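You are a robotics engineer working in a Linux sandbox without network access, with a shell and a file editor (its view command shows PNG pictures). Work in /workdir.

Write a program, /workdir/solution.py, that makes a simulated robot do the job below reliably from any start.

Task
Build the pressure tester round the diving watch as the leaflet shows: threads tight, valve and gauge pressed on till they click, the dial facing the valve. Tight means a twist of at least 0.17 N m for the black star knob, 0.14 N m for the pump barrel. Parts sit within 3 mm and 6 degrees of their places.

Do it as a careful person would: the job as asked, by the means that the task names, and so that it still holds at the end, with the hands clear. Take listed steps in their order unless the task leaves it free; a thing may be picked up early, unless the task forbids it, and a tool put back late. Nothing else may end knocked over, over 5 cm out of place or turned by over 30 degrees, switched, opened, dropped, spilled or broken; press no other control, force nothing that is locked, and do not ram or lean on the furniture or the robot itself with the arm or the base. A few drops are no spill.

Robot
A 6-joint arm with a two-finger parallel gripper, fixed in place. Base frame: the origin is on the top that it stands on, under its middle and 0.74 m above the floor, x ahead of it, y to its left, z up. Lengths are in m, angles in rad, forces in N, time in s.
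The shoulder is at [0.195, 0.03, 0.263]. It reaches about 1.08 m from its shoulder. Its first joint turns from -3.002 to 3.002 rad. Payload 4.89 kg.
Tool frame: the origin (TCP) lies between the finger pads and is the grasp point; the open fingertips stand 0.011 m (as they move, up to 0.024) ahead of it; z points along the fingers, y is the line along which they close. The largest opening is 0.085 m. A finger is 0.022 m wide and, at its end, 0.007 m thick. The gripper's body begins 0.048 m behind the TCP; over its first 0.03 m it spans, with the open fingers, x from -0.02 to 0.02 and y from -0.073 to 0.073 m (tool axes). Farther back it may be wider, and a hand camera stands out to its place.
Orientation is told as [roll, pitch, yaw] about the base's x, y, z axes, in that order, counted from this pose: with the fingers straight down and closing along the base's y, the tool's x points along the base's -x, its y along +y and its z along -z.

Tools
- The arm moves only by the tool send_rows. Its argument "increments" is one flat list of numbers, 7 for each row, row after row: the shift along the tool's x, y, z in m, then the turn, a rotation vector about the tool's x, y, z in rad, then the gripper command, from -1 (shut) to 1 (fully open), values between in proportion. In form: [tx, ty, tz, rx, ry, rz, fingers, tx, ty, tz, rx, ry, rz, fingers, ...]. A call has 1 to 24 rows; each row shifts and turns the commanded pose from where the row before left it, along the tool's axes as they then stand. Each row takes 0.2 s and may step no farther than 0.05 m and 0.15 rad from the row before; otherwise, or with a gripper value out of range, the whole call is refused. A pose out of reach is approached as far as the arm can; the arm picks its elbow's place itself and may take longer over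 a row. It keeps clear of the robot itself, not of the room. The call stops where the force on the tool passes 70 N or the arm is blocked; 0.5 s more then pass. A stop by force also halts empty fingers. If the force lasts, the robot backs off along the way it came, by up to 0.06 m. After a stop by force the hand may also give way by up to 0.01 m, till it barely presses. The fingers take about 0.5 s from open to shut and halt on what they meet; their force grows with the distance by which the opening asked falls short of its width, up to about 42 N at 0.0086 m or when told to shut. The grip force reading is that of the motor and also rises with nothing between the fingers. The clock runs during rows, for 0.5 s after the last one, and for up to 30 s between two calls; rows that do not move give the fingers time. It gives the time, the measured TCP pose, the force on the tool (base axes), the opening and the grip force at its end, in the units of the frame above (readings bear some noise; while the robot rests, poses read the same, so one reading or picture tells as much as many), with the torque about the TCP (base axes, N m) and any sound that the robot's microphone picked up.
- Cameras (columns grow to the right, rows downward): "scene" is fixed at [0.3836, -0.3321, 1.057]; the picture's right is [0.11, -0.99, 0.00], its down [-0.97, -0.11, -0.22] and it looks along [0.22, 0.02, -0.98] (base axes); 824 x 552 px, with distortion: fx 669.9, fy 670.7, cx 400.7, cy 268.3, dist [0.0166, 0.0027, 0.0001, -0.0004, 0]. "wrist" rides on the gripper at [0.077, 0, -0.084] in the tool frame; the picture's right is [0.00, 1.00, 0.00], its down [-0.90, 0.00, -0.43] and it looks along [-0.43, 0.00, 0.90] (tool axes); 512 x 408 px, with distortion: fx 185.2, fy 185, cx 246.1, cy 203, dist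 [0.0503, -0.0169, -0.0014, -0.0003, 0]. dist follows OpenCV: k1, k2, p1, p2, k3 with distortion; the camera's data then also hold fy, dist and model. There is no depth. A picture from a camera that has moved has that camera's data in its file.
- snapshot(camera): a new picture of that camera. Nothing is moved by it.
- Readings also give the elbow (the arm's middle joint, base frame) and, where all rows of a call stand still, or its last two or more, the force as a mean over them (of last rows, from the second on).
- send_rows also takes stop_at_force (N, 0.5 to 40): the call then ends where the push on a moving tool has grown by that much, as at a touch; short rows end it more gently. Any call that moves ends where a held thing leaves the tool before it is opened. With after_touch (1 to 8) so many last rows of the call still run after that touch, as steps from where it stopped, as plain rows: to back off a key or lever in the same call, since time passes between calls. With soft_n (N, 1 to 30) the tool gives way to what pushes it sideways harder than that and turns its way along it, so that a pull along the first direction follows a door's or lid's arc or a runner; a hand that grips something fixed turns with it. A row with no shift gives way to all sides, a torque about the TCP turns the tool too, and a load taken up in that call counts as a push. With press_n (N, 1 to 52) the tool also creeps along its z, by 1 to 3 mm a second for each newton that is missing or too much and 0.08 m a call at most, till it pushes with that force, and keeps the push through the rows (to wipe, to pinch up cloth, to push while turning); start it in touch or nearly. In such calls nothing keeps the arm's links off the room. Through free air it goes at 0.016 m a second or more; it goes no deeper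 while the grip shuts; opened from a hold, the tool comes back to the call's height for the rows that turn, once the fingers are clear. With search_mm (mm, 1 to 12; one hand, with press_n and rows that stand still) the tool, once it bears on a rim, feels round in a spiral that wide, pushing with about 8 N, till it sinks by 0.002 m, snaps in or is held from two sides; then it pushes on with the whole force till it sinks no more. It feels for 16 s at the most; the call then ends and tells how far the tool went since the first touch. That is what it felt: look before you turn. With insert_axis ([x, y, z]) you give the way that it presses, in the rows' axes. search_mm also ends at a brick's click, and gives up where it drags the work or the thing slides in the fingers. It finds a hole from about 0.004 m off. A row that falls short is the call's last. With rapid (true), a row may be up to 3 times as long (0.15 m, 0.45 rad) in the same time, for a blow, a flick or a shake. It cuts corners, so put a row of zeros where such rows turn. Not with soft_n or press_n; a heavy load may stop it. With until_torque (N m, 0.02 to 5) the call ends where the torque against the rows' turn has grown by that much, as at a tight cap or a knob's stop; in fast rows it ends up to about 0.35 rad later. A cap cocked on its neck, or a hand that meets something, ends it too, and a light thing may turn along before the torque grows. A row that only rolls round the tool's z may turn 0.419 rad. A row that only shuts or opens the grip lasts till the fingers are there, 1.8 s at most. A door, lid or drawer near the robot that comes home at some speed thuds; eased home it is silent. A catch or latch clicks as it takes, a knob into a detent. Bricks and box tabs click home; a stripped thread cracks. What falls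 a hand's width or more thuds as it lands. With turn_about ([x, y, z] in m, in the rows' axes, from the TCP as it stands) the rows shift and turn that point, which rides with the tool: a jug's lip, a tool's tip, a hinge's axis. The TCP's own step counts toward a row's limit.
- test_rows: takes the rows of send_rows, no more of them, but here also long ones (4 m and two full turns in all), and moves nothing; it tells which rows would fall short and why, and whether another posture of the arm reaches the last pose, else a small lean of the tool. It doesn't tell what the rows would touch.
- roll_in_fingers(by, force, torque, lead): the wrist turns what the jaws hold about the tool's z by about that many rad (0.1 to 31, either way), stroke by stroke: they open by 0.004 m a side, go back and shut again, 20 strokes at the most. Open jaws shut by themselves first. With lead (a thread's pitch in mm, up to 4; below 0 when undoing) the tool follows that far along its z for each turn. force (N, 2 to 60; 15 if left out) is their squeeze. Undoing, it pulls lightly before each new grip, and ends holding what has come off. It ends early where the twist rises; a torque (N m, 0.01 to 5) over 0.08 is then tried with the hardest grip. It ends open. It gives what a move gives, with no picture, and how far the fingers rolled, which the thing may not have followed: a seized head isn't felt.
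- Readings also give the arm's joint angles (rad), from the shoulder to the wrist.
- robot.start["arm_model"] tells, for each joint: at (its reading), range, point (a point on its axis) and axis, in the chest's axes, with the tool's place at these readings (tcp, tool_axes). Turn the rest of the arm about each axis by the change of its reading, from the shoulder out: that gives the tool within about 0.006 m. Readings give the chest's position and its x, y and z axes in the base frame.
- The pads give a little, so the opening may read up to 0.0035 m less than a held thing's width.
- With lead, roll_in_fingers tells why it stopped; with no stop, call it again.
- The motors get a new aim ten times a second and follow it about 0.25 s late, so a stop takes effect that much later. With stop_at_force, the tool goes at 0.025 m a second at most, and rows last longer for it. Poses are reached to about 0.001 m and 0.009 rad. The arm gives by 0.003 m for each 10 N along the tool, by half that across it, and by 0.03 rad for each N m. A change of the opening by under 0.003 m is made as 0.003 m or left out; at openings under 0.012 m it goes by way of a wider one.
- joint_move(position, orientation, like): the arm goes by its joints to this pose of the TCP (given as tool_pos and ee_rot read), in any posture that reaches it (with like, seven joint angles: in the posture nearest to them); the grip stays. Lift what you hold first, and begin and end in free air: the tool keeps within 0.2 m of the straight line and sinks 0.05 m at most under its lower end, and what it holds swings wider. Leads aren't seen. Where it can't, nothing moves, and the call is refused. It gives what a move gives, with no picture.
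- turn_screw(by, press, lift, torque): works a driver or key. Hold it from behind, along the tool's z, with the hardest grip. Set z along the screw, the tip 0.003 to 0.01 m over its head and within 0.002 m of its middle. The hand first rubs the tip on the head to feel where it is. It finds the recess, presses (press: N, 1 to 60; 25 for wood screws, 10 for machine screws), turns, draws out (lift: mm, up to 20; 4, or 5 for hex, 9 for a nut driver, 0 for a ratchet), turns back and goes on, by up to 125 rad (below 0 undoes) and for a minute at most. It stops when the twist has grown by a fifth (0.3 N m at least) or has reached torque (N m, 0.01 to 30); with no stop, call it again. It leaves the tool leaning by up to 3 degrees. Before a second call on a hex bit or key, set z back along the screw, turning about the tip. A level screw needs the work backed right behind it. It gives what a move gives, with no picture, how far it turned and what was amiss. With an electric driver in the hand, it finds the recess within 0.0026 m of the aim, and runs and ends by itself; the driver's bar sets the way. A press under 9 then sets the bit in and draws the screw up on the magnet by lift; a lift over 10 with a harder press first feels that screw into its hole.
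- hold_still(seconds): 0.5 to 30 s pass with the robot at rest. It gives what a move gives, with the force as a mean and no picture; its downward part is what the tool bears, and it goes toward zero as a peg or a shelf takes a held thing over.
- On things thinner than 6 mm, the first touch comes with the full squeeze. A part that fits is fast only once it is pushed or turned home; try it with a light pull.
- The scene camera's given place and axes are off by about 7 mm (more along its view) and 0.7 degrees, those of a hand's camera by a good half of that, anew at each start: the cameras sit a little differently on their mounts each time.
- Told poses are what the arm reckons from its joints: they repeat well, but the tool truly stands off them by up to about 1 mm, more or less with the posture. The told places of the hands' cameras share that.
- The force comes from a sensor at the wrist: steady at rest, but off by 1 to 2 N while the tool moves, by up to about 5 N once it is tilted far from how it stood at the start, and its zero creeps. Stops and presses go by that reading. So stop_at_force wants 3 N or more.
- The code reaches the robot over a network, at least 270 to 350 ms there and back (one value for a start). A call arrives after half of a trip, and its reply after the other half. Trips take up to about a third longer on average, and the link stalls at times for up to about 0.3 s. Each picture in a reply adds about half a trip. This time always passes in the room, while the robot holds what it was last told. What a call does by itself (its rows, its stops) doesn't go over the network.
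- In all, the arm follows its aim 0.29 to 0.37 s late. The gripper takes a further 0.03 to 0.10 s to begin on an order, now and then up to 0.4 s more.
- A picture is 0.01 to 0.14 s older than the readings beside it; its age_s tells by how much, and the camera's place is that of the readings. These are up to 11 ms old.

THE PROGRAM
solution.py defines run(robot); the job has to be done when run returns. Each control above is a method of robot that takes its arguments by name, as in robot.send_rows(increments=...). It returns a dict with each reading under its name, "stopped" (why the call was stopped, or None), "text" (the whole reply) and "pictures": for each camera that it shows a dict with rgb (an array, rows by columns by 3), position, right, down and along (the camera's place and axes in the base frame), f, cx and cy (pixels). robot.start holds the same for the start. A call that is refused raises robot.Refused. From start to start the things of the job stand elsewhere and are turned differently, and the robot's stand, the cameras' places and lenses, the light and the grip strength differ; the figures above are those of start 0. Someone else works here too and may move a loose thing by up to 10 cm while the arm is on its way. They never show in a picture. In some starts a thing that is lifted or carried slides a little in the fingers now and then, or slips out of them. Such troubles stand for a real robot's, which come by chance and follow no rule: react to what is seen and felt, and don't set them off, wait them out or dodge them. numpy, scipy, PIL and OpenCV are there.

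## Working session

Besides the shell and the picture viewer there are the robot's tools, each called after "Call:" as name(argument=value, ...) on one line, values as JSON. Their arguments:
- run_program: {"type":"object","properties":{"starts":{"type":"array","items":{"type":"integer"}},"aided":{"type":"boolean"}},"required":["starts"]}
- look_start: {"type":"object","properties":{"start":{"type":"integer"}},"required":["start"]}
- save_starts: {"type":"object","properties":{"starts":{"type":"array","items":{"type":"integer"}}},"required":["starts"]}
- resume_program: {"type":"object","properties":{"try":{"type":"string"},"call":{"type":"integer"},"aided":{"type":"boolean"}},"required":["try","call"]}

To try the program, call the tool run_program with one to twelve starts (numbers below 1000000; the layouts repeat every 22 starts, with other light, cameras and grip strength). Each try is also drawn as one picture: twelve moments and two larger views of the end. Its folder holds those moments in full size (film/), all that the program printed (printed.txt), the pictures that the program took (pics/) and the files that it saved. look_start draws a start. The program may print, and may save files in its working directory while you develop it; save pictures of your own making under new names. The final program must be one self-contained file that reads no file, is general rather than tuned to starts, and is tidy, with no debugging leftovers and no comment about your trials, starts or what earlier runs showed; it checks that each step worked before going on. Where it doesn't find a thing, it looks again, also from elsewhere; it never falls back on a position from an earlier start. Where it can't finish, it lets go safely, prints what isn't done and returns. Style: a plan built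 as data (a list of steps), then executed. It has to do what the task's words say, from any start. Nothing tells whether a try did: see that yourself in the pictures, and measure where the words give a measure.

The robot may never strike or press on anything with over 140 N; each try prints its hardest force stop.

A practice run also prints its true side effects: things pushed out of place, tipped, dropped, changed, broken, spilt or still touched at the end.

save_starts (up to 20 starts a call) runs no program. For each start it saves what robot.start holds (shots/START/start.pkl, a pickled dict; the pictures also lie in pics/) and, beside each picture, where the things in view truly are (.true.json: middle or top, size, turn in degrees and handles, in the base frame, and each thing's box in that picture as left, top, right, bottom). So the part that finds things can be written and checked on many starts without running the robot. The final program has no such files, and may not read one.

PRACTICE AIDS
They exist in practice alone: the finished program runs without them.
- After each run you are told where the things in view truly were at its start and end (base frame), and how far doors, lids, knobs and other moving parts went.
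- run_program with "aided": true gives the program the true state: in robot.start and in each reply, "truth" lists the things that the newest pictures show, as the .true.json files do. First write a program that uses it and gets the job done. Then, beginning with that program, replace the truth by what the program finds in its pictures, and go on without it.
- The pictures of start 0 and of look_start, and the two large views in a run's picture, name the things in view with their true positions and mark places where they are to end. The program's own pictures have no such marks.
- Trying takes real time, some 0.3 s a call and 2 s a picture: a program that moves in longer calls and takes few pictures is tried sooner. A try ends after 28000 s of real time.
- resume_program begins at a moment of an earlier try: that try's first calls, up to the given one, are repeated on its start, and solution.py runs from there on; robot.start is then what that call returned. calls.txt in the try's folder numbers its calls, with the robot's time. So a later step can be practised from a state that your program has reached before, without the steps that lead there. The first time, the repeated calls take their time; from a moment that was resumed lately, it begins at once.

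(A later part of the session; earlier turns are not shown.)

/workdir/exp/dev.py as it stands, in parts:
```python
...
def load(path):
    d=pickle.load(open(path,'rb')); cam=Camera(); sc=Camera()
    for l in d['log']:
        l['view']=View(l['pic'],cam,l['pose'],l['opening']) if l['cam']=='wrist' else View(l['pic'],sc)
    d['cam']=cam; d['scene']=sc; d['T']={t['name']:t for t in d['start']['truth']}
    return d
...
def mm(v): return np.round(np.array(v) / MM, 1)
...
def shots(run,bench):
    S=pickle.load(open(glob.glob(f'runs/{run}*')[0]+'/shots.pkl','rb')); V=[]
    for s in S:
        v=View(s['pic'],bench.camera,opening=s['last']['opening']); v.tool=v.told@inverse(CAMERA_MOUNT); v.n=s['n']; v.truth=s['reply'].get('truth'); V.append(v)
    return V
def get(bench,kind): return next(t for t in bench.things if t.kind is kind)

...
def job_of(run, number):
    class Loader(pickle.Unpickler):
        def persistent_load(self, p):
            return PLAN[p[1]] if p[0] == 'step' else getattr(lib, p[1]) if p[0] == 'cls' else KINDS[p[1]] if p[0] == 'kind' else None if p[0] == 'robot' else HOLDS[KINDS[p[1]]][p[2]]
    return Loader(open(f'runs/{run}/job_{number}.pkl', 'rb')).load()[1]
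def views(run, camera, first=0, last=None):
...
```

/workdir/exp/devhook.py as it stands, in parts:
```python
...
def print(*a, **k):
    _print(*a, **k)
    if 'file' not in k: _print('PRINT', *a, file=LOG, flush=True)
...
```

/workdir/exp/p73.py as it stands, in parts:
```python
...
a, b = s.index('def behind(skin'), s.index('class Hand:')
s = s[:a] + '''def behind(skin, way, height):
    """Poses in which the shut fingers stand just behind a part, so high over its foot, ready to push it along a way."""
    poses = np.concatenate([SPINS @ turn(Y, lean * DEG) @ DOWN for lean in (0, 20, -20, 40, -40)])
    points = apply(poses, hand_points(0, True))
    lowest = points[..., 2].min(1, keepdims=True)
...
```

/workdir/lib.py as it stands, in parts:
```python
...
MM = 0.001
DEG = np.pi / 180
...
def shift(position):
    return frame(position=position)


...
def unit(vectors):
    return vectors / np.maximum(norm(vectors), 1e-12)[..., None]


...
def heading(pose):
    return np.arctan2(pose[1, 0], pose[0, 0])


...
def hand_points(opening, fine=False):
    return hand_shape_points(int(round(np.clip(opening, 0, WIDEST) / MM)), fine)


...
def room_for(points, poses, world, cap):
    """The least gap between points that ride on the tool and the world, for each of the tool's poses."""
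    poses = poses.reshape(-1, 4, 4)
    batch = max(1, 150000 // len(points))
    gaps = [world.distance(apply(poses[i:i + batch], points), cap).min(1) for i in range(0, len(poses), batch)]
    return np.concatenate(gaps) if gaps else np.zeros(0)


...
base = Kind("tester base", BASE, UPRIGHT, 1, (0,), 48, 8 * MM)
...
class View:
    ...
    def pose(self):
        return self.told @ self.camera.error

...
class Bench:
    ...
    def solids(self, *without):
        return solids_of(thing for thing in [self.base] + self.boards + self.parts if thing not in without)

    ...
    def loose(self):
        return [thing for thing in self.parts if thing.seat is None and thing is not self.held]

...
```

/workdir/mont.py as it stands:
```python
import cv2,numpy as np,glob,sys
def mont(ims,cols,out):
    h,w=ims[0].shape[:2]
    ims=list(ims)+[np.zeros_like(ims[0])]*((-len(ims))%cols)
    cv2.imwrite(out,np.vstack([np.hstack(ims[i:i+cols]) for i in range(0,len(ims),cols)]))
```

```bash
cd /workdir && n=$(grep -n "SHIFTED tester base" runs/030_start133/log.txt | head -1 | cut -d: -f1); sed -n "$((n-45)),$((n+8))p" runs/030_start133/log.txt | cut -c1-190
```

```text
981 send 7  t2073 [  95.6 -858.2  165.5] F [-0.5  0.9 -0.9] T [-0.15, -0.08, 0.02] o 85.2 0.0  
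982 snap 264
983 send 6  t2076 [ 240.  -864.5  166.6] F [-0.4  0.6 -0.5] T [-0.1, -0.09, 0.01] o 85.2 0.2  
984 snap 265
985 send 6  t2078 [ 400.6 -863.4  166.7] F [-0.5  0.5 -0.8] T [-0.09, -0.12, 0.0] o 85.2 0.0  
986 snap 266
SURVEY leaflet 0.59 boards [0.72, 0.77, 0.67, 0.71] mount [ -3.5   1.3 -10.5] [-0.4 -0.   0.1]  knob:77/2 knob:52/2 valve:71/2 gauge:74/2 barrel:76/2 plunger:76/3
987 send 9  t2102 [ 354.6 -630.5   76.9] F [-0.1 -1.  -0.8] T [0.18, 0.04, -0.04] o 85.2 0.1  
988 snap 267
989 send 23  t2108 [ 350.8 -636.4   76.1] F [-0.2 -0.3 -0.8] T [0.05, -0.04, 0.0] o 85.2 0.1  
990 snap 268
991 send 19  t2114 [ 311.8 -645.9  138.5] F [-0.4 -0.4 -1.2] T [0.09, -0.13, 0.0] o 85.2 0.1  
992 snap 269
located knob 0.5 [ 351.1 -624.    16.3] err [ 1.1 -0.   0.3] tilt 178.7 true 180
TAKE lean -120 hold 0 at [-15.8   0.   -7.9] cost 3.05 open 31.5 40.5 tilts [60, 30] to [ 385.9 -394.1   20.5] tilt 90
993 send 1  t2133 [ 311.7 -646.   138.6] F [-0.6 -0.4 -0.9] T [0.1, -0.14, 0.01] o 31.2 0.1  
994 send 24  t2139 [ 308.7 -666.4   58.1] F [-0.1 -1.5  0.3] T [0.09, -0.01, 0.12] o 31.2 0.1  
995 snap 270
> reach_for
996 send 4  t2141 [ 327.3 -648.    42.9] F [-0.6 -1.   0.9] T [-0.01, -0.01, 0.04] o 31.2 0.1  
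997 send 3 {'stop_at_force': 5} t2143 [ 337.4 -636.4   34.5] F [-0.5 -1.5  0.5] T [0.07, -0.03, 0.06] o 31.2 0.0  
998 send 3 {'stop_at_force': 3} t2144 [ 338.9 -635.3   32.1] F [-0.2 -1.2  0.6] T [0.04, 0.0, 0.06] o 31.2 0.0  
reached 0.55 [-0.5 -0.1  0.3] [-0.2  0.5  0.1]
999 send 1  t2146 [ 338.9 -635.4   32.2] F [-0.5 -1.3  1.2] T [0.03, -0.01, 0.05] o 24.8 39.2  
1000 send 3 {'stop_at_force': 8} t2147 [ 339.1 -635.7   44.8] F [-0.3 -1.7  0.4] T [0.08, 0.0, 0.1] o 24.8 38.8  
1001 send 4  t2149 [ 338.8 -635.1   81.9] F [-0.2 -1.7  0.6] T [0.06, 0.0, 0.09] o 24.8 38.4  
> look
1002 snap 271
in hand [-0. -0. -0.] [ 0.  0. -0.] [0.55 0.55] err [ 0.9  0.4 -0.3] tilt 178.7 true 180
1003 send 24  t2155 [ 474.4 -488.3  204.9] F [-0.6 -1.6 -0.8] T [0.24, -0.11, -0.04] o 24.8 38.1  
1004 send 24  t2161 [ 531.6 -309.4  321.1] F [-0.7 -0.8 -1.5] T [0.14, -0.11, -0.02] o 24.8 38.3  
1005 send 24  t2167 [ 381.6 -402.    65. ] F [-0.1 -0.8 -0.9] T [0.15, -0.04, 0.03] o 24.8 38.3  
> look
1006 snap 272
in hand [-0. -0. -0.] [ 0.  0. -0.] [0.46 0.48] err [ 0.8  0.5 -0.2] tilt 90.3 true 90
1007 send 4  t2169 [ 380.6 -400.5   40.3] F [-0.5 -1.2 -0.5] T [0.19, -0.09, 0.01] o 24.8 38.2  
1008 send 2  t2170 [ 380.7 -401.7   40.3] F [-0.6 -1.5 -0.8] T [0.24, -0.09, 0.02] o 24.8 38.4  
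1009 send 2  t2172 [ 381.4 -401.2   41.3] F [-0.7 -1.3 -0.7] T [0.21, -0.1, -0.01] o 24.8 38.3  
1010 send 2  t2173 [ 380.  -400.8   40.1] F [-0.5 -1.  -0.7] T [0.17, -0.09, 0.01] o 24.8 38.9  
1011 send 9 {'stop_at_force': 3} t2175 [ 380.7 -401.8   36.3] F [-0.1 -1.1 -0.4] T [0.21, -0.05, 0.02] o 24.8 38.7 stopped in row 7: the force on the tool chang 
> let_go
1012 send 3  t2177 [ 378.9 -404.8   42.6] F [-0.1 -1.2 -0.6] T [0.18, -0.05, 0.02] o 40.4 0.0  
  SHIFTED orange lip seal 25 tilt 0 -> 3 z 0.11
  SHIFTED watch stand 26 tilt 0 -> 3 z 0.046
  SHIFTED black seal ring 28 tilt 0 -> 3 z 0.027
  SHIFTED tester base 21 tilt 0 -> 3 z 0.069
  SHIFTED chamber lid 26 tilt 0 -> 3 z 0.133
  SHIFTED diving watch 26 tilt 0 -> 3 z 0.069
  SHIFTED clear cylinder 26 tilt 0 -> 3 z 0.07
1013 send 8  t2180 [ 350.6 -452.5  138.2] F [-0.7 -1.1 -1.1] T [0.22, -0.13, -0.03] o 40.4 0.0  
> locate
1014 send 1  t2181 [ 350.7 -452.5  138.1] F [-0.8 -1.2 -1.1] T [0.21, -0.14, -0.01] o 40.4 0.1  
1015 send 1  t2182 [ 350.7 -452.5  138.1] F [-0.6 -1.2 -1. ] T [0.22, -0.12, -0.01] o 85.2 0.0  
1016 send 7  t2185 [ 395.  -376.1   79.9] F [-0.6 -0.5 -1.2] T [0.09, -0.09, -0.01] o 85.2 0.1  
```

```bash
cd /workdir && cat exp/dev.py; sed -n 1,30p exp/t82.py
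```

```text
import sys; sys.path.insert(0,'/workdir')
from lib import *
import pickle,time,glob
from mont import mont
np.set_printoptions(precision=3,suppress=True,linewidth=200)
def load(path):
    d=pickle.load(open(path,'rb')); cam=Camera(); sc=Camera()
    for l in d['log']:
        l['view']=View(l['pic'],cam,l['pose'],l['opening']) if l['cam']=='wrist' else View(l['pic'],sc)
    d['cam']=cam; d['scene']=sc; d['T']={t['name']:t for t in d['start']['truth']}
    return d
def base_truth(d):
    t=d['T']['tester base']; return shift(np.array(t['centre'])*[1,1,0])@turn(Z,t['yaw']*DEG)@shift([-0.0303,0.0024,0])
def bgr(view): return np.clip(view.image[...,::-1]*(165/WHITE_LEVEL),0,255).astype(np.uint8)
def overlay(view,items,centre=None,half=None,size=400,reach=2):
    if centre is None:
        s,p=items[0]; lo,hi=s.at(p).bounds(); centre=(lo.min(0)+hi.max(0))/2; half=half or norm(hi.max(0)-lo.min(0))*0.6
    c,dep=view.project(centre); k=size/(2*half*view.focal/dep)
    M=np.array([[k,0,size/2-k*c[0]],[0,k,size/2-k*c[1]]])
    im=cv2.warpAffine(bgr(view),M,(size,size),flags=cv2.INTER_CUBIC)
    for s,p in items:
        m=match_edges(view,s,p,reach)
        if m is None: continue
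        px=view.project(apply(p,m.points))[0]*k+M[:,2]
        for q,w,o in zip(px,m.weights,m.offsets):
            cv2.circle(im,(int(round(q[0]*8)),int(round(q[1]*8))),8,(0,255,0) if w>0.1 and abs(o)<0.7 else (255,0,255),-1,cv2.LINE_AA,3)
    return im

def calibrated(s,run='009'):
    import os
    d=load(f'runs/{run}_start{s}/data.pkl'); f=f'runs/{run}_start{s}/cal.pkl'
    if os.path.exists(f): d['cam'].error,d['scene'].error,d['base']=pickle.load(open(f,'rb'))
    else:
        V=[l['view'] for l in d['log'] if l['cam']=='wrist']; K=spread_of((5,5,0.3),(0.05,0.05,2))
        B=fit(V[:6],BASE,base_truth(d),(10,8,6,4,3),known=K,camera=d['cam']); d['base']=fit(V,BASE,B,(3,2,2),known=K,camera=d['cam'])
        pickle.dump((d['cam'].error,d['scene'].error,d['base']),open(f,'wb'))
    d['V']=[l['view'] for l in d['log'] if l['cam']=='wrist']
    return d
SOL={'black seal ring':RING,'watch stand':STAND,'diving watch':WATCH,'clear cylinder':CYLINDER,'orange lip seal':LIP_SEAL,'chamber lid':LID,'pump plunger':PLUNGER,'black star knob':KNOB,'pressure gauge':GAUGE,'red bleed valve':VALVE,'pump barrel':BARREL}
def middle(s):
    p=s.skin(0.002); return (p.min(0)+p.max(0))/2

KINDS = {k.name: k for k in (ring, stand, watch, cylinder, lip_seal, lid, knob, valve, gauge, barrel, plunger, base, leaflet, seal_board, pump_board, knob_board, gear_board)}
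def mm(v): return np.round(np.array(v) / MM, 1)
def st(p):
    s = to_step(p); return f'{mm(s[:3])} {np.round(s[3:] / DEG, 1)}'
def state(run,tag):
    d=pickle.load(open(glob.glob(f'runs/{run}*')[0]+f'/state_{tag}.pkl','rb'))
    bench = Bench.__new__(Bench); bench.camera = Camera()
    bench.camera.error, bench.camera.mat, bench.fixtures = d['error'], d['mat'], Solid(*d['fixtures'])
    bench.leaflet=d.get('leaflet'); bench.things = [Thing(KINDS[n], p, s) for n, p, s in d['things']]; bench.base = next(t for t in bench.things if t.kind is base)
    return bench
def shots(run,bench):
    S=pickle.load(open(glob.glob(f'runs/{run}*')[0]+'/shots.pkl','rb')); V=[]
    for s in S:
        v=View(s['pic'],bench.camera,opening=s['last']['opening']); v.tool=v.told@inverse(CAMERA_MOUNT); v.n=s['n']; v.truth=s['reply'].get('truth'); V.append(v)
    return V
def get(bench,kind): return next(t for t in bench.things if t.kind is kind)

import lib, os
class Spy:
    pass
def job_of(run, number):
    class Loader(pickle.Unpickler):
        def persistent_load(self, p):
            return PLAN[p[1]] if p[0] == 'step' else getattr(lib, p[1]) if p[0] == 'cls' else KINDS[p[1]] if p[0] == 'kind' else None if p[0] == 'robot' else HOLDS[KINDS[p[1]]][p[2]]
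    return Loader(open(f'runs/{run}/job_{number}.pkl', 'rb')).load()[1]
def views(run, camera, first=0, last=None):
    S = pickle.load(open(f'runs/{run}/shots.pkl', 'rb'))
    files = sorted((f for f in glob.glob(f'runs/{run}/pics/*.png') if not os.path.basename(f).startswith('000_')), key=lambda f: int(os.path.basename(f).split('_')[0]))
    import json
    k0 = next(k for k, f in enumerate(files) if norm(np.subtract(json.load(open(f[:-3] + 'json'))['position'], S[0]['pic']['position'])) < 3e-4)
    files = files[k0:]
    V = []
    for i, (s, f) in list(enumerate(zip(S, files)))[first:last]:
        if s['cam'] != 'wrist': continue
        v = View(dict(s['pic'], rgb=cv2.imread(f)[..., ::-1]), camera, opening=s['opening']); v.tool = v.told @ inverse(CAMERA_MOUNT); v.n = s['n']; v.i = i; v.truth = s['truth']; V.append(v)
    return V
def truths(V):
    TT = {}
    for v in V:
        for n in KINDS:
            x = [t for t in v.truth or [] if t['name'] == n]
            if x and len(x) >= len(TT.get(n, [])): TT[n] = x
    return TT
from dev import *
import resource, json
def pics(run, camera, first, last):
    files = sorted((f for f in glob.glob(f'runs/{run}/pics/*wrist.png') if not os.path.basename(f).startswith('000_')), key=lambda f: int(os.path.basename(f).split('_')[0]))
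    V=[]
    for f in files[first:last]:
        v=View(dict(json.load(open(f[:-3]+'json')),rgb=cv2.imread(f)[...,::-1]),camera); v.tool=v.told@inverse(CAMERA_MOUNT); V.append(v)
    return V
if __name__=='__main__':
    resource.setrlimit(resource.RLIMIT_AS,(3500<<20,3500<<20))
    run=sys.argv[1]; j=job_of(run,3); b=j.bench; V=pics(run,b.camera,-6,None)
    t=next(p for p in b.parts if p.kind is watch); t.pose=None
    point=np.array(eval(sys.argv[2])); t0=time.time()
    b.calibrate(V,b.base.pose)
    print('rss',resource.getrusage(0).ru_maxrss>>10)
    try:
        q,p=b.search(V,t,point,0.13,True); print(q,mm(centre(watch,p)))
    except MemoryError:
        import traceback; print(traceback.format_exc()[-900:])
    print('rss',resource.getrusage(0).ru_maxrss>>10,time.time()-t0)
```

```bash
cd /workdir && sed -n '1000,1018p' runs/030_start133/calls.txt | cut -c1-220; cat > exp/t83.py <<'E'
from dev import *
run='030_start133'
S=pickle.load(open(f'runs/{run}/shots.pkl','rb'))
last=None
for i,s in enumerate(S):
    for t in s['truth'] or []:
        if t['name']=='tester base':
            k=(tuple(np.round(t['centre'],3)),t['yaw'],t['tilt'])
            if k!=last: print(i,s['n'],k)
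            last=k
for i in (271,272,273,274):
    print(i,S[i]['n'],np.round(S[i]['pic']['position'],3),[(t['name'].split()[-1],t['centre'],t.get('yaw')) for t in S[i]['truth'] if 'board' in t['name'] or 'knob' in t['name'] or 'base' in t['name']])
j=job_of(run,9)
print([ (b.kind.name,mm(b.centre),round(heading(b.pose)/DEG)) for b in j.bench.boards], mm(j.bench.base.pose[:3,3]), heading(j.bench.base.pose)/DEG)
E
python3 exp/t83.py
```

```text
1000 2147.1 s send_rows
1001 2148.8 s send_rows
1002 2149.1 s snapshot
1003 2155.3 s send_rows
1004 2161.1 s send_rows
1005 2166.8 s send_rows
1006 2167.1 s snapshot
1007 2169.0 s send_rows
1008 2170.4 s send_rows
1009 2171.7 s send_rows
1010 2173.0 s send_rows
1011 2175.2 s send_rows
1012 2177.0 s send_rows
1013 2179.5 s send_rows
1014 2180.7 s send_rows
1015 2182.2 s send_rows
1016 2184.6 s send_rows
1017 2184.8 s snapshot
1018 2189.9 s send_rows
0 1 ((np.float64(0.237), np.float64(-0.58), np.float64(0.067)), -90.0, 0)
181 633 ((np.float64(0.242), np.float64(-0.581), np.float64(0.067)), -88.0, 0)
183 653 ((np.float64(0.247), np.float64(-0.578), np.float64(0.067)), -91.0, 0)
231 851 ((np.float64(0.248), np.float64(-0.578), np.float64(0.067)), -91.0, 0)
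244 936 ((np.float64(0.249), np.float64(-0.577), np.float64(0.067)), -91.0, 0)
273 1017 ((np.float64(0.255), np.float64(-0.597), np.float64(0.069)), -106.0, 3)
271 1002 [ 0.314 -0.658  0.19 ] [('base', [0.249, -0.577, 0.067], -91.0), ('knob', [0.45, -0.535, 0.008], 27.0), ('knob', [0.35, -0.624, 0.066], 140.0), ('knob', [0.297, -0.547, 0.13], 100.0), ('board', [0.37, -0.58, 0.004], -90.0), ('board', [0.305, -0.804, 0.022], -90.0)]
272 1006 [ 0.328 -0.495  0.1  ] [('base', [0.249, -0.577, 0.067], -91.0), ('knob', [0.45, -0.535, 0.008], 27.0), ('knob', [0.39, -0.388, 0.049], -31.0), ('knob', [0.297, -0.547, 0.13], 100.0), ('board', [0.305, -0.356, 0.01], -90.0), ('board', [0.37, -0.58, 0.004], -90.0)]
273 1017 [ 0.358 -0.443  0.164] [('base', [0.255, -0.597, 0.069], -106.0), ('knob', [0.45, -0.535, 0.008], 27.0), ('knob', [0.381, -0.383, 0.02], -30.0), ('knob', [0.306, -0.581, 0.135], 87.0), ('board', [0.305, -0.356, 0.01], -90.0), ('board', [0.37, -0.58, 0.004], -90.0)]
274 1019 [ 0.336 -0.294  0.133] [('base', [0.255, -0.597, 0.069], -106.0), ('knob', [0.45, -0.535, 0.008], 27.0), ('knob', [0.381, -0.383, 0.02], -30.0), ('knob', [0.306, -0.581, 0.135], 87.0), ('board', [0.305, -0.356, 0.01], -90.0), ('board', [0.37, -0.58, 0.004], -90.0)]
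[('seal board', array([ 305.7, -355.4,    9.5]), -90), ('pump board', array([ 306.2, -803.8,   22.1]), -90), ('knob board', array([ 371.1, -579.9,    3.8]), -90), ('gear board', array([  306.2, -1042.2,     5.5]), -90)] [ 252.1 -546.6    0. ] -90.74960250645341
```

View /workdir/runs/030_start133/film.png

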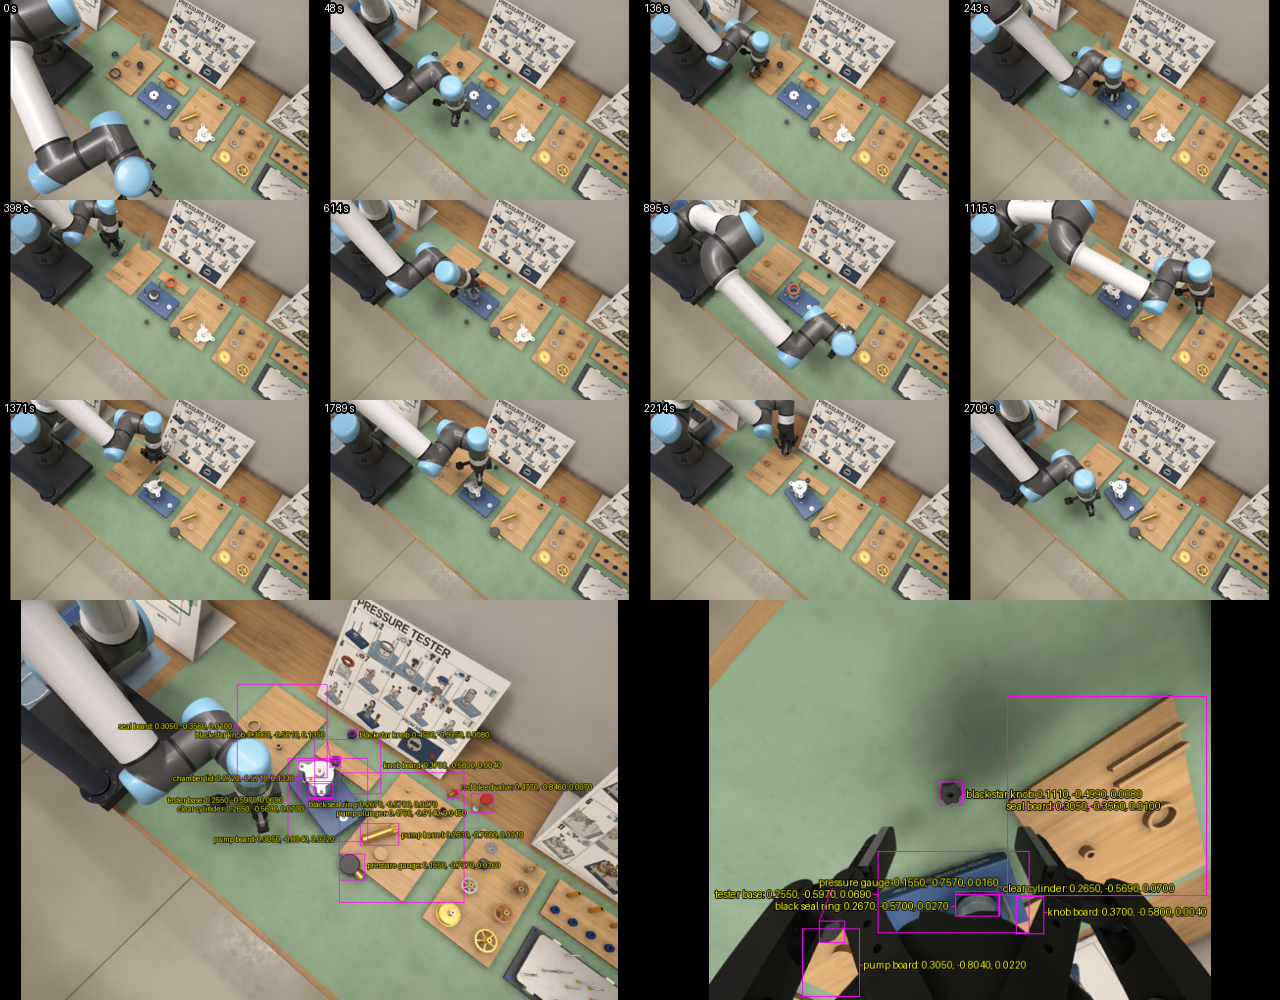

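```bash
cd /workdir && grep -H "SHIFTED tester base" runs/0[12-3]*/log.txt | cut -c1-120; cat > exp/t84.py <<'E'
from dev import *
run='030_start133'
j=job_of(run,9); b=j.bench
V=views(run,b.camera,272,273); tool=V[0].tool
start=shift(np.array([378.9,-404.8,42.6])*MM-tool[:3,3])@tool
world=b.solids(*b.loose())
for way in (-start[:3,2],unit(Z-start[:3,2]),Z):
    poses=shift(np.outer(np.arange(0,0.15,0.01),way))@start
    print(mm(room_for(hand_points(0.0405,True),poses,world,0.05)))
E
python3 exp/t84.py; ./lq 030_start137 170 | awk '/===== 3 /{f=1} /===== 5 /{f=0} f' | head -50
```

```text
runs/018_start14/log.txt:  SHIFTED tester base 37 tilt 0 -> 13 z 0.102
runs/018_start14/log.txt:  SHIFTED tester base 38 tilt 13 -> 0 z 0.067
runs/018_start14/log.txt:  SHIFTED tester base 37 tilt 0 -> 13 z 0.101
runs/018_start14/log.txt:  SHIFTED tester base 35 tilt 13 -> 3 z 0.071
runs/019_start4/log.txt:  SHIFTED tester base 6 tilt 0 -> 0 z 0.067
runs/023_start49/log.txt:  SHIFTED tester base 11 tilt 0 -> 0 z 0.067
runs/023_start49/log.txt:  SHIFTED tester base 9 tilt 0 -> 2 z 0.069
runs/023_start52/log.txt:  SHIFTED tester base 8 tilt 0 -> 0 z 0.067
runs/023_start52/log.txt:  SHIFTED tester base 6 tilt 0 -> 1 z 0.068
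runs/029_start146/log.txt:  SHIFTED tester base 8 tilt 0 -> 0 z 0.067
runs/029_start146/log.txt:  SHIFTED tester base 10 tilt 0 -> 0 z 0.067
runs/030_start133/log.txt:  SHIFTED tester base 21 tilt 0 -> 3 z 0.069
[ 8.8 14.8  7.9  0.5 -2.4 -3.4 -3.5 -3.4  2.2 10.9 19.6 28.1 33.5 40.6 48.6]
[ 8.8 17.2 10.8  5.4  3.2 -2.2  2.9  8.5 15.  21.8 30.2 39.3 48.8 50.  50. ]
[ 8.8 18.8 14.6 13.1 10.4 10.3 13.  20.7 28.9 37.1 45.3 50.  50.  50.  50. ]
===== 3 lay the watch on the stand call 213 t 458.6
  SHIFTED diving watch 30 tilt 19 -> 0 z 0.007
located watch 0.64 [ 352.9 -349.6    7.1] err [-0.1  0.4  0.1] tilt 3.6 true 0
TAKE lean 0 hold 0 at [ 0.   0.  26.4] cost 1.07 open 56.0 47.0 tilts [4, 0] to [ 238.4 -449.8   60.3] tilt 0
reached 0.7 [ 0.2  0.1 -0.2] [-0.  -0.3  0. ]
in hand [-3.2 -3.6  0.2] [-8.5  3.4 -0.6] [0.28 0.47] err [-0.4 -1.5 -2.2] tilt 6.9 true 16
in hand [-2.7 -6.8  0.7] [-16.9   2.7   0.8] [0.46 0.56] err [ 1.1  0.  -1.7] tilt 8.5 true 11
PRINT lay the watch on the stand: the diving watch met something on its way down
in hand [-2.7 -6.8  0.7] [-16.9   2.6   0.9] [0.57 0.59] err [ 0.5 -0.2 -1.3] tilt 0.6 true 4
PRINT lay the watch on the stand: the diving watch met something on its way down
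in hand [-2.7 -6.7  0.6] [-16.9   2.7   0.9] [0.49 0.51] err [-2.2  0.7 -2.3] tilt 0.4 true 3
inspected 0.67 [ 0.8 -0. ] 1.1 err [-1.5 -0.  -0.4] tilt 1.1 true 0 yaw 17 z 0.044
located watch 0.71 [ 388.1 -257.5   14.8] err [ 0.1  0.5 -0.2] tilt 2.4 true 0
TAKE lean 0 hold 0 at [ 0.   0.  26.4] cost 1.03 open 56.0 47.0 tilts [2, 0] to [ 238.2 -449.6   60.3] tilt 0
reached 0.63 [ 0.1 -0.4 -0.1] [-0.2 -0.6  0. ]
in hand [0.  0.1 0. ] [ 0.1 -0.   0. ] [0.51 0.55] err [-0.2  0.5  0.4] tilt 2.0 true 3
in hand [-0.   0.1  0. ] [ 0. -0. -0.] [0.48 0.52] err [-0.4  0.3  0.4] tilt 0.1 true 5
in hand [-0.   0.1  0. ] [0. 0. 0.] [0.45 0.48] err [-0.1 -0.4 -0.3] tilt 0.5 true 5
inserted 1.3 [0.3 0.2 1.1]
inspected 0.4 [ 0.8 -1.5] 4.9 err [-0.6  0.5 -1.8] tilt 3.7 true 0 yaw 178 z 0.067
===== 4 set the cylinder on the black ring call 302 t 661.3
located cylinder 0.55 [ 437.1 -167.6   47.5] err [-0.9 -0.6 -0.5] tilt 0.3 true 0
TAKE lean 7 hold 0 at [ 0.7  0.  76.5] cost 0.05 open 75.2 75.2 tilts [7, 8] to [ 238.4 -449.7   27. ] tilt 0
reached 0.47 [-0.1  0.1 -0.4] [0.1 0.1 0. ]
in hand [ 0.2 -0.   0.2] [0.1 0.3 0. ] [0.41 0.43] err [-0.2  0.  -0.2] tilt 0.3 true 0
in hand [0.1 0.  0.2] [0.1 0.2 0. ] [0.44 0.46] err [-0.3  0.2 -0.6] tilt 0.1 true 0
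in hand [0.1 0.  0.2] [0.  0.2 0. ] [0.25 0.26] err [-0.4  0.1 -0.7] tilt 0.0 true 0
inserted 0.4 [0.2 0.4 1. ]
lowered 12 0.2
inspected 0.47 [0.3 0.9] 0.2 err [-0.7 -0.2  0.9] tilt 0.2 true 0 yaw -119 z 0.067
```

```bash
cd /workdir && grep -H -A3 "^TAKE.* hold [12] " runs/0[23]*/log.txt | grep -E "TAKE" | grep -E "open (75.8|66.8|29.3|20.3)" | cut -c1-175 | head -40
```

```text
runs/021_start31/log.txt:TAKE lean 60 hold 2 at [ 9.9  0.  21. ] cost 3.12 open 75.8 75.8 tilts [60, 60] to [603.3 213.3  39.9] tilt 120
runs/021_start40/log.txt:TAKE lean 60 hold 2 at [14.1  0.  20. ] cost 3.81 open 75.8 75.8 tilts [60, 60] to [ 392.8 -385.1   39.9] tilt 120
runs/030_start132/log.txt:TAKE lean -98 hold 2 at [-11.5   0.    0.8] cost 2.85 open 75.8 75.8 tilts [53, 52] to [ 546.1 -142.1   17.2] tilt 45
runs/030_start132/log.txt:TAKE lean -98 hold 2 at [-13.7   0.   -2. ] cost 6.50 open 66.8 75.8 tilts [56, 52] to [ 546.1 -142.1   17.2] tilt 45
runs/030_start132/log.txt:TAKE lean -98 hold 2 at [-13.7   0.   -2. ] cost 9.52 open 66.8 75.8 tilts [56, 52] to [ 546.1 -142.1   17.2] tilt 45
runs/030_start132/log.txt:TAKE lean -98 hold 2 at [-15.6   0.   -2.2] cost 4.33 open 75.8 75.8 tilts [63, 52] to [ 546.1 -142.1   17.2] tilt 45
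runs/030_start132/log.txt:TAKE lean -98 hold 2 at [-15.6   0.   -2.2] cost 7.33 open 75.8 75.8 tilts [63, 52] to [ 546.1 -142.1   17.2] tilt 45
runs/030_start132/log.txt:TAKE lean -98 hold 2 at [-15.6   0.   -2.2] cost 10.39 open 75.8 75.8 tilts [64, 52] to [ 546.1 -142.1   17.2] tilt 45
runs/030_start132/log.txt:TAKE lean -98 hold 2 at [-13.7   0.   -2. ] cost 12.47 open 66.8 75.8 tilts [57, 52] to [ 546.1 -142.1   17.2] tilt 45
runs/030_start137/log.txt:TAKE lean -120 hold 2 at [-12.6   0.   -5.8] cost 3.76 open 75.8 75.8 tilts [51, 60] to [ 270.3 -657.2   31. ] tilt 60
runs/030_start137/log.txt:TAKE lean -120 hold 2 at [-12.6   0.   -5.8] cost 6.82 open 75.8 75.8 tilts [52, 60] to [ 270.3 -657.2   31. ] tilt 60
runs/030_start137/log.txt:TAKE lean -120 hold 2 at [-12.6   0.   -5.8] cost 9.86 open 75.8 75.8 tilts [52, 60] to [ 270.3 -657.2   31. ] tilt 60
runs/030_start137/log.txt:TAKE lean -120 hold 2 at [-12.6   0.   -5.8] cost 12.79 open 75.8 75.8 tilts [51, 60] to [ 270.3 -657.2   31. ] tilt 60
runs/030_start137/log.txt:TAKE lean -120 hold 2 at [-12.6   0.   -5.8] cost 15.93 open 75.8 75.8 tilts [52, 60] to [ 270.3 -657.2   31. ] tilt 60
runs/030_start137/log.txt:TAKE lean -120 hold 2 at [-12.6   0.   -5.8] cost 18.94 open 75.8 75.8 tilts [52, 60] to [ 270.3 -657.2   31. ] tilt 60
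runs/030_start137/log.txt:TAKE lean -120 hold 2 at [-12.6   0.   -5.8] cost 21.91 open 75.8 75.8 tilts [52, 60] to [ 270.3 -657.2   31. ] tilt 60
```

```bash
cd /workdir && for r in 021_start31 021_start40; do n=$(grep -n "^TAKE lean 60 hold 2" runs/$r/log.txt | head -1 | cut -d: -f1); echo $r; sed -n "$((n-1)),$((n+22))p" runs/$r/log.txt | grep -v -E "^> |snap" | cut -c1-150; done; r=030_start137;  n=$(grep -n "^TAKE lean -120 hold 2" runs/$r/log.txt | head -1 | cut -d: -f1); sed -n "$((n-1)),$((n+16))p" runs/$r/log.txt | grep -v -E "^> |snap" | cut -c1-150
```

```text
021_start31
located seal 0.73 [653.1  84.1   6.4] err [-0.9  0.1  0.4] tilt 0.5 true 0
TAKE lean 60 hold 2 at [ 9.9  0.  21. ] cost 3.12 open 75.8 75.8 tilts [60, 60] to [603.3 213.3  39.9] tilt 120
217 send 1  t482 [652.5  69.7  76.6] F [1.1 0.5 0.5] T [-0.08, 0.18, 0.04] o 75.9 0.0  
218 send 21  t488 [705.3  71.3  46.6] F [ 0.2 -0.3  0. ] T [0.01, -0.03, -0.07] o 75.9 0.0  
220 send 4  t490 [680.3  77.3  31.9] F [ 0.5 -0.2  0.1] T [0.0, -0.01, -0.02] o 75.9 0.1  
221 send 2  t491 [680.4  77.   30.9] F [ 0.  -0.1  0. ] T [0.01, -0.05, -0.04] o 75.9 0.1  
222 send 2  t493 [679.6  77.7  31.8] F [ 0.   0.  -0.1] T [0.0, -0.02, -0.03] o 75.9 0.0  
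223 send 2  t494 [679.6  77.8  31.7] F [ 0.2 -0.5  0. ] T [0.02, -0.02, -0.07] o 75.9 0.0  
224 send 3 {'stop_at_force': 5} t496 [665.3  79.9  22.7] F [ 0.2 -0.5  0.3] T [0.01, -0.07, -0.08] o 75.9 0.1  
225 send 4 {'stop_at_force': 3} t498 [663.6  81.9  21.4] F [ 0.2 -0.5 -0.2] T [0.03, 0.0, -0.1] o 75.9 0.0  
reached 0.62 [-0.1  0.2 -0.3] [-0.2 -0.1  0.2]
226 send 1  t500 [663.9  81.7  21.8] F [-0.2 -0.7  1.2] T [0.04, -0.08, -0.12] o 50.8 2.2  
227 send 1  t501 [663.5  82.1  20.9] F [ 0.3 -0.4  0.5] T [0.0, -0.07, -0.09] o 76.4 0.1  
228 send 4  t503 [713.1  69.   51.9] F [-0.2 -0.3  0. ] T [0.0, -0.06, -0.08] o 76.4 0.0  
sabotage trouble the fingers did not shut on the orange lip seal as they should
229 send 2  t504 [713.7  68.5  71.3] F [-0.1 -0.4 -0.1] T [0.0, -0.02, -0.1] o 76.4 0.1  
SABOTAGED seal
230 send 1  t506 [713.4  68.5  71.6] F [ 0.2 -0.5  0. ] T [0.0, -0.01, -0.11] o 76.4 0.1  
231 send 1  t507 [713.4  68.5  71.6] F [ 0.2 -0.7  0.1] T [0.02, -0.02, -0.12] o 85.1 0.0  
232 send 6  t509 [708.4  84.4  53.4] F [-0.1 -0.5  1.1] T [0.03, -0.14, -0.09] o 85.1 0.0  
021_start40
located seal 0.78 [ 220.  -411.2   13.8] err [-0.  -0.2 -0.2] tilt 0.5 true 0
TAKE lean 60 hold 2 at [14.1  0.  20. ] cost 3.81 open 75.8 75.8 tilts [60, 60] to [ 392.8 -385.1   39.9] tilt 120
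296 send 1  t644 [ 235.2 -411.1   84.7] F [-0.3  0.4 -0.2] T [-0.02, 0.0, -0.02] o 76.1 0.1  
  SHIFTED orange lip seal 59 tilt 0 -> 0 z 0.014
297 send 24  t650 [ 270.7 -440.5   52.6] F [-0.7  0.4  2.5] T [-0.19, -0.28, -0.01] o 76.1 0.1  
sabotage trouble the orange lip seal has been moved
299 send 2  t652 [ 270.6 -440.4   73.1] F [-0.5  0.6  2.4] T [-0.15, -0.25, 0.02] o 76.1 0.0  
SABOTAGED seal
300 send 1  t653 [ 270.6 -440.5   72.9] F [-0.6  0.6  2.4] T [-0.16, -0.26, 0.0] o 76.1 0.1  
301 send 1  t654 [ 270.6 -440.5   72.9] F [-0.4  0.6  2.4] T [-0.15, -0.25, 0.02] o 84.7 0.0  
302 send 17  t659 [ 225.6 -420.1   84.5] F [-0.3  0.8 -0.5] T [-0.07, -0.03, -0.01] o 84.7 0.1  
304 send 4  t661 [ 218.9 -406.8  170.2] F [-0.2  0.2 -0.6] T [-0.03, -0.03, -0.02] o 84.7 0.0  
306 send 18  t666 [ 192.9 -459.9  158.6] F [ 0.   1.4 -0.5] T [-0.11, -0.02, -0.02] o 84.7 0.1  
308 send 24  t673 [ 251.7 -425.5  163.6] F [-0.6  0.9  0. ] T [-0.11, -0.07, 0.01] o 84.7 0.1  
309 send 11  t676 [ 276.6 -411.1  159.5] F [-0.4  0.2  0. ] T [-0.02, -0.04, -0.02] o 84.7 0.1  
311 send 10  t679 [ 248.8 -460.2  159. ] F [-0.2  1.4  0.3] T [-0.16, -0.02, 0.03] o 84.7 0.0  
located seal 0.72 [ 146.5 -793.    10.3] err [-0.5 -0.  -0.7] tilt 171.2 true 171
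TAKE lean -120 hold 2 at [-12.6   0.   -5.8] cost 3.76 open 75.8 75.8 tilts [51, 60] to [ 270.3 -657.2   31. ] tilt 60
450 send 1  t987 [ 161.1 -793.6   81.1] F [ 0.1  0.5 -0.7] T [-0.09, 0.01, 0.05] o 76.5 0.1  
452 send 24  t994 [ 276.7 -736.1  149.4] F [-0.2  0.3 -0.8] T [-0.06, -0.01, 0.06] o 76.5 0.1  
453 send 11  t997 [ 194.4 -780.5   54.9] F [ 0.6  0.9 -0.9] T [-0.12, 0.1, 0.13] o 76.5 0.1  
455 send 4  t999 [ 172.8 -786.3   36.3] F [ 0.8  0.6 -1.3] T [-0.09, 0.16, 0.1] o 76.5 0.1  
456 send 2  t1000 [ 171.6 -786.9   36.1] F [ 1.   0.6 -1.3] T [-0.08, 0.18, 0.07] o 76.5 0.0  
457 send 2  t1002 [ 171.5 -786.9   36.2] F [ 1.   0.8 -1. ] T [-0.1, 0.13, 0.09] o 76.5 0.1  
458 send 2  t1003 [ 172.8 -786.6   36.4] F [ 0.6  0.3 -1.1] T [-0.05, 0.11, 0.06] o 76.5 0.1  
459 send 3 {'stop_at_force': 5} t1005 [ 159.7 -790.6   25.7] F [ 0.4  0.8 -1. ] T [-0.1, 0.09, 0.13] o 76.5 0.0  
460 send 4 {'stop_at_force': 3} t1007 [ 157.3 -790.6   23.7] F [ 1.   0.6 -1.1] T [-0.09, 0.14, 0.09] o 76.5 0.0  
reached 0.76 [-0.2  0.2 -0.3] [ 0.2 -0.1  0.3]
461 send 1  t1008 [ 157.4 -790.6   23.9] F [ 1.1  0.8 -0.9] T [-0.13, 0.2, 0.09] o 50.7 1.6  
462 send 1  t1009 [ 157.4 -790.6   23.8] F [ 1.1  0.6 -1.2] T [-0.1, 0.16, 0.07] o 75.5 0.0  
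463 send 4  t1011 [ 194.1 -779.6   54.6] F [ 0.6  0.5 -1.1] T [-0.09, 0.11, 0.05] o 75.5 0.1  
PRINT set the lip seal into the cylinder: the fingers did not shut on the orange lip seal as they should
```

```bash
cd /workdir && for r in 023_start49 023_start52 029_start146; do for n in $(grep -n "SHIFTED tester base" runs/$r/log.txt | cut -d: -f1); do echo "--- $r"; head -$n runs/$r/log.txt | grep "=====" | tail -1; sed -n "$((n-8)),$((n+6))p" runs/$r/log.txt | grep -v -E "^> |snap|SHIFTED [^t]" | cut -c1-190; done; done
```

```text
--- 023_start49
===== 8 run knob 1 down its rod call 358 t 739.5
387 send 2  t795 [ 284.8 -448.   162.9] F [ 0.3 -0.7  0. ] T [0.11, 0.04, -0.01] o 24.1 48.6  
388 send 2  t796 [ 285.9 -448.7  162.9] F [-0.2 -0.9 -0.6] T [0.11, -0.02, 0.0] o 24.1 48.6  
389 send 18 {'stop_at_force': 5} t798 [ 285.9 -447.7  160.3] F [-0.3 -0.6  0.4] T [0.15, 0.0, 0.0] o 24.1 49.0 stopped in row 7: the force on the tool chang 
  SHIFTED tester base 11 tilt 0 -> 0 z 0.067
390 send 3 {'press_n': 10, 'search_mm': 3} t810 [ 292.9 -444.1  154.8] F [-5.1  0.3  5.4] T [0.19, -0.13, -0.01] o 24.4 49.4  {'the tool went since the first touch': [0.0075, 0.0039, -0.0004
391 send 1  t811 [ 292.7 -444.1  154.8] F [-5.6 -2.5 -0.1] T [0.28, -0.06, 0.01] o 24.4 49.9  
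392 send 10 {'stop_at_force': 5} t813 [ 292.2 -444.3  155. ] F [-4.9 -2.1  0.1] T [0.35, -0.04, 0.02] o 24.4 49.5 stopped in row 4: the force on the tool chang 
lowered 5 6.3
--- 023_start49
===== 8 run knob 1 down its rod call 358 t 739.5
392 send 10 {'stop_at_force': 5} t813 [ 292.2 -444.3  155. ] F [-4.9 -2.1  0.1] T [0.35, -0.04, 0.02] o 24.4 49.5 stopped in row 4: the force on the tool chang 
lowered 5 6.3
inserted 6.3 [-4.7 -1.2  0.7]
  SHIFTED tester base 9 tilt 0 -> 2 z 0.069
393 send 24 {'until_torque': 0.15000000000000002} t819 [ 283.4 -455.6  158.7] F [11.1 -6.8  3.1] T [0.09, -0.2, 0.02] o 24.1 48.4  
394 send 1 {'until_torque': 0.15000000000000002} t820 [ 282.6 -454.6  158.6] F [10.8 -5.5  2.9] T [0.02, -0.27, 0.03] o 24.1 48.3  
395 send 2  t822 [ 283.3 -449.   156.6] F [ 0.3 -0.6 -0.9] T [0.09, 0.05, 0.02] o 31.8 0.1  
396 send 15  t826 [ 285.3 -449.1  156.7] F [ 4.4 -1.5  1.5] T [0.06, -0.15, 0.01] o 32.6 2.1  
--- 023_start52
===== 8 run knob 1 down its rod call 356 t 797.7
382 send 1  t848 [ 581.9 -321.2  165.2] F [ 0.3 -0.1 -0.3] T [0.04, 0.05, -0.01] o 24.9 38.8  
383 send 1 {'stop_at_force': 10} t850 [ 582.7 -320.5  163.3] F [-0.3 -0.6 -0.5] T [0.11, -0.04, -0.01] o 24.9 39.1  
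384 send 17 {'stop_at_force': 5} t852 [ 582.6 -320.2  160.8] F [ 0.   0.2 -0.3] T [0.02, 0.02, -0.01] o 24.9 39.1 stopped in row 7: the force on the tool chang 
  SHIFTED tester base 8 tilt 0 -> 0 z 0.067
385 send 3 {'press_n': 10, 'search_mm': 3} t869 [ 579.9 -327.9  154.5] F [ 2.3 -1.5  5. ] T [-0.03, -0.13, -0.02] o 24.9 38.3  {'the tool went since the first touch': [-0.0023, -0.0077, -0.0
386 send 1  t871 [ 580.  -327.8  154.5] F [ 3.2 -2.1  1.8] T [0.01, -0.12, -0.01] o 24.9 39.0  
387 send 9 {'stop_at_force': 5} t872 [ 580.  -327.8  154.4] F [ 0.3 -0.5  0.2] T [0.06, 0.07, -0.01] o 24.9 38.9 stopped in row 3: the force on the tool chang 
lowered 5 5.1
--- 023_start52
===== 8 run knob 1 down its rod call 356 t 797.7
386 send 1  t871 [ 580.  -327.8  154.5] F [ 3.2 -2.1  1.8] T [0.01, -0.12, -0.01] o 24.9 39.0  
387 send 9 {'stop_at_force': 5} t872 [ 580.  -327.8  154.4] F [ 0.3 -0.5  0.2] T [0.06, 0.07, -0.01] o 24.9 38.9 stopped in row 3: the force on the tool chang 
lowered 5 5.1
inserted 5.1 [0.6 0.1 0.7]
  SHIFTED tester base 6 tilt 0 -> 1 z 0.068
388 send 12 {'until_torque': 0.15000000000000002} t876 [ 575.8 -320.4  156.7] F [  3.7 -10.    2.4] T [-0.21, -0.12, 0.01] o 24.9 38.9  
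389 send 2  t878 [ 579.7 -320.3  156.7] F [-4.1 -6.6  0.1] T [-0.13, 0.03, -0.02] o 32.4 4.0  
390 send 15  t882 [ 580.2 -319.3  156.4] F [-4.6 -3.5  0.6] T [-0.02, 0.15, -0.02] o 32.4 2.9  
391 send 2  t883 [ 581.2 -320.7  157.9] F [-3.9 -3.1  0.1] T [-0.03, 0.13, -0.02] o 32.1 2.8  
392 send 2  t885 [ 581.4 -320.6  158. ] F [-4.4 -3.4  0. ] T [-0.04, 0.17, -0.02] o 32.4 2.8  
393 send 2  t886 [ 581.9 -321.   158.2] F [-3.  -5.1  0.1] T [-0.06, 0.12, -0.02] o 24.3 37.3  
--- 029_start146
===== 9 run knob 2 down its rod call 368 t 769.6
host seen 0.44 [ 0.   0.  -0.3] [ 0.2  0.1 -0. ] [ 237.6 -450.4] -90.5
397 send 1  t823 [ 215.7 -411.6  165.4] F [-0.9  0.2 -0.3] T [-0.06, -0.14, -0.01] o 24.8 41.6  
398 send 1 {'stop_at_force': 10} t824 [ 214.8 -411.8  162.8] F [-0.9  0.6 -0.3] T [-0.09, -0.13, 0.0] o 24.8 40.9  
399 send 2  t825 [ 215.4 -412.7  164.1] F [-0.9  0.7 -0.7] T [-0.1, -0.14, -0.02] o 24.8 41.7  
400 send 2  t827 [ 214.8 -411.7  163. ] F [-1.2  0.1 -0.5] T [0.0, -0.2, -0.02] o 24.8 41.4  
401 send 2  t828 [ 214.8 -411.7  162.9] F [-0.9  0.3 -0.3] T [-0.02, -0.15, -0.01] o 24.8 40.6  
402 send 17 {'stop_at_force': 5} t830 [ 215.4 -411.5  160.9] F [-0.5  0.  -0.1] T [0.02, -0.07, -0.01] o 24.8 41.7 stopped in row 6: the force on the tool chang 
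  SHIFTED tester base 8 tilt 0 -> 0 z 0.067
403 send 3 {'press_n': 10, 'search_mm': 3} t846 [ 216.1 -402.7  155.7] F [-3.  -1.2 10.4] T [0.01, -0.08, 0.0] o 24.8 41.3  {'the tool went since the first touch': [0.0006, 0.0083, -0.0002]}
--- 029_start146
===== 9 run knob 2 down its rod call 368 t 769.6
403 send 3 {'press_n': 10, 'search_mm': 3} t846 [ 216.1 -402.7  155.7] F [-3.  -1.2 10.4] T [0.01, -0.08, 0.0] o 24.8 41.3  {'the tool went since the first touch': [0.0006, 0.0083, -0.0002]}
404 send 1  t847 [ 216.1 -402.7  155.8] F [ 0.9 -2.9  2.4] T [0.03, -0.08, -0.02] o 24.8 41.2  
405 send 10 {'stop_at_force': 5} t849 [ 216.1 -402.7  155.8] F [-0.4 -0.7  0.4] T [-0.03, -0.08, -0.03] o 24.8 41.3 stopped in row 3: the force on the tool chang 
lowered 5 6.5
inserted 6.5 [ 0.5 -1.   0.7]
  SHIFTED tester base 10 tilt 0 -> 0 z 0.067
406 send 20 {'until_torque': 0.15000000000000002} t854 [ 218.  -412.9  155. ] F [-1.  13.4  4.5] T [0.21, -0.18, 0.0] o 24.8 41.9  
```

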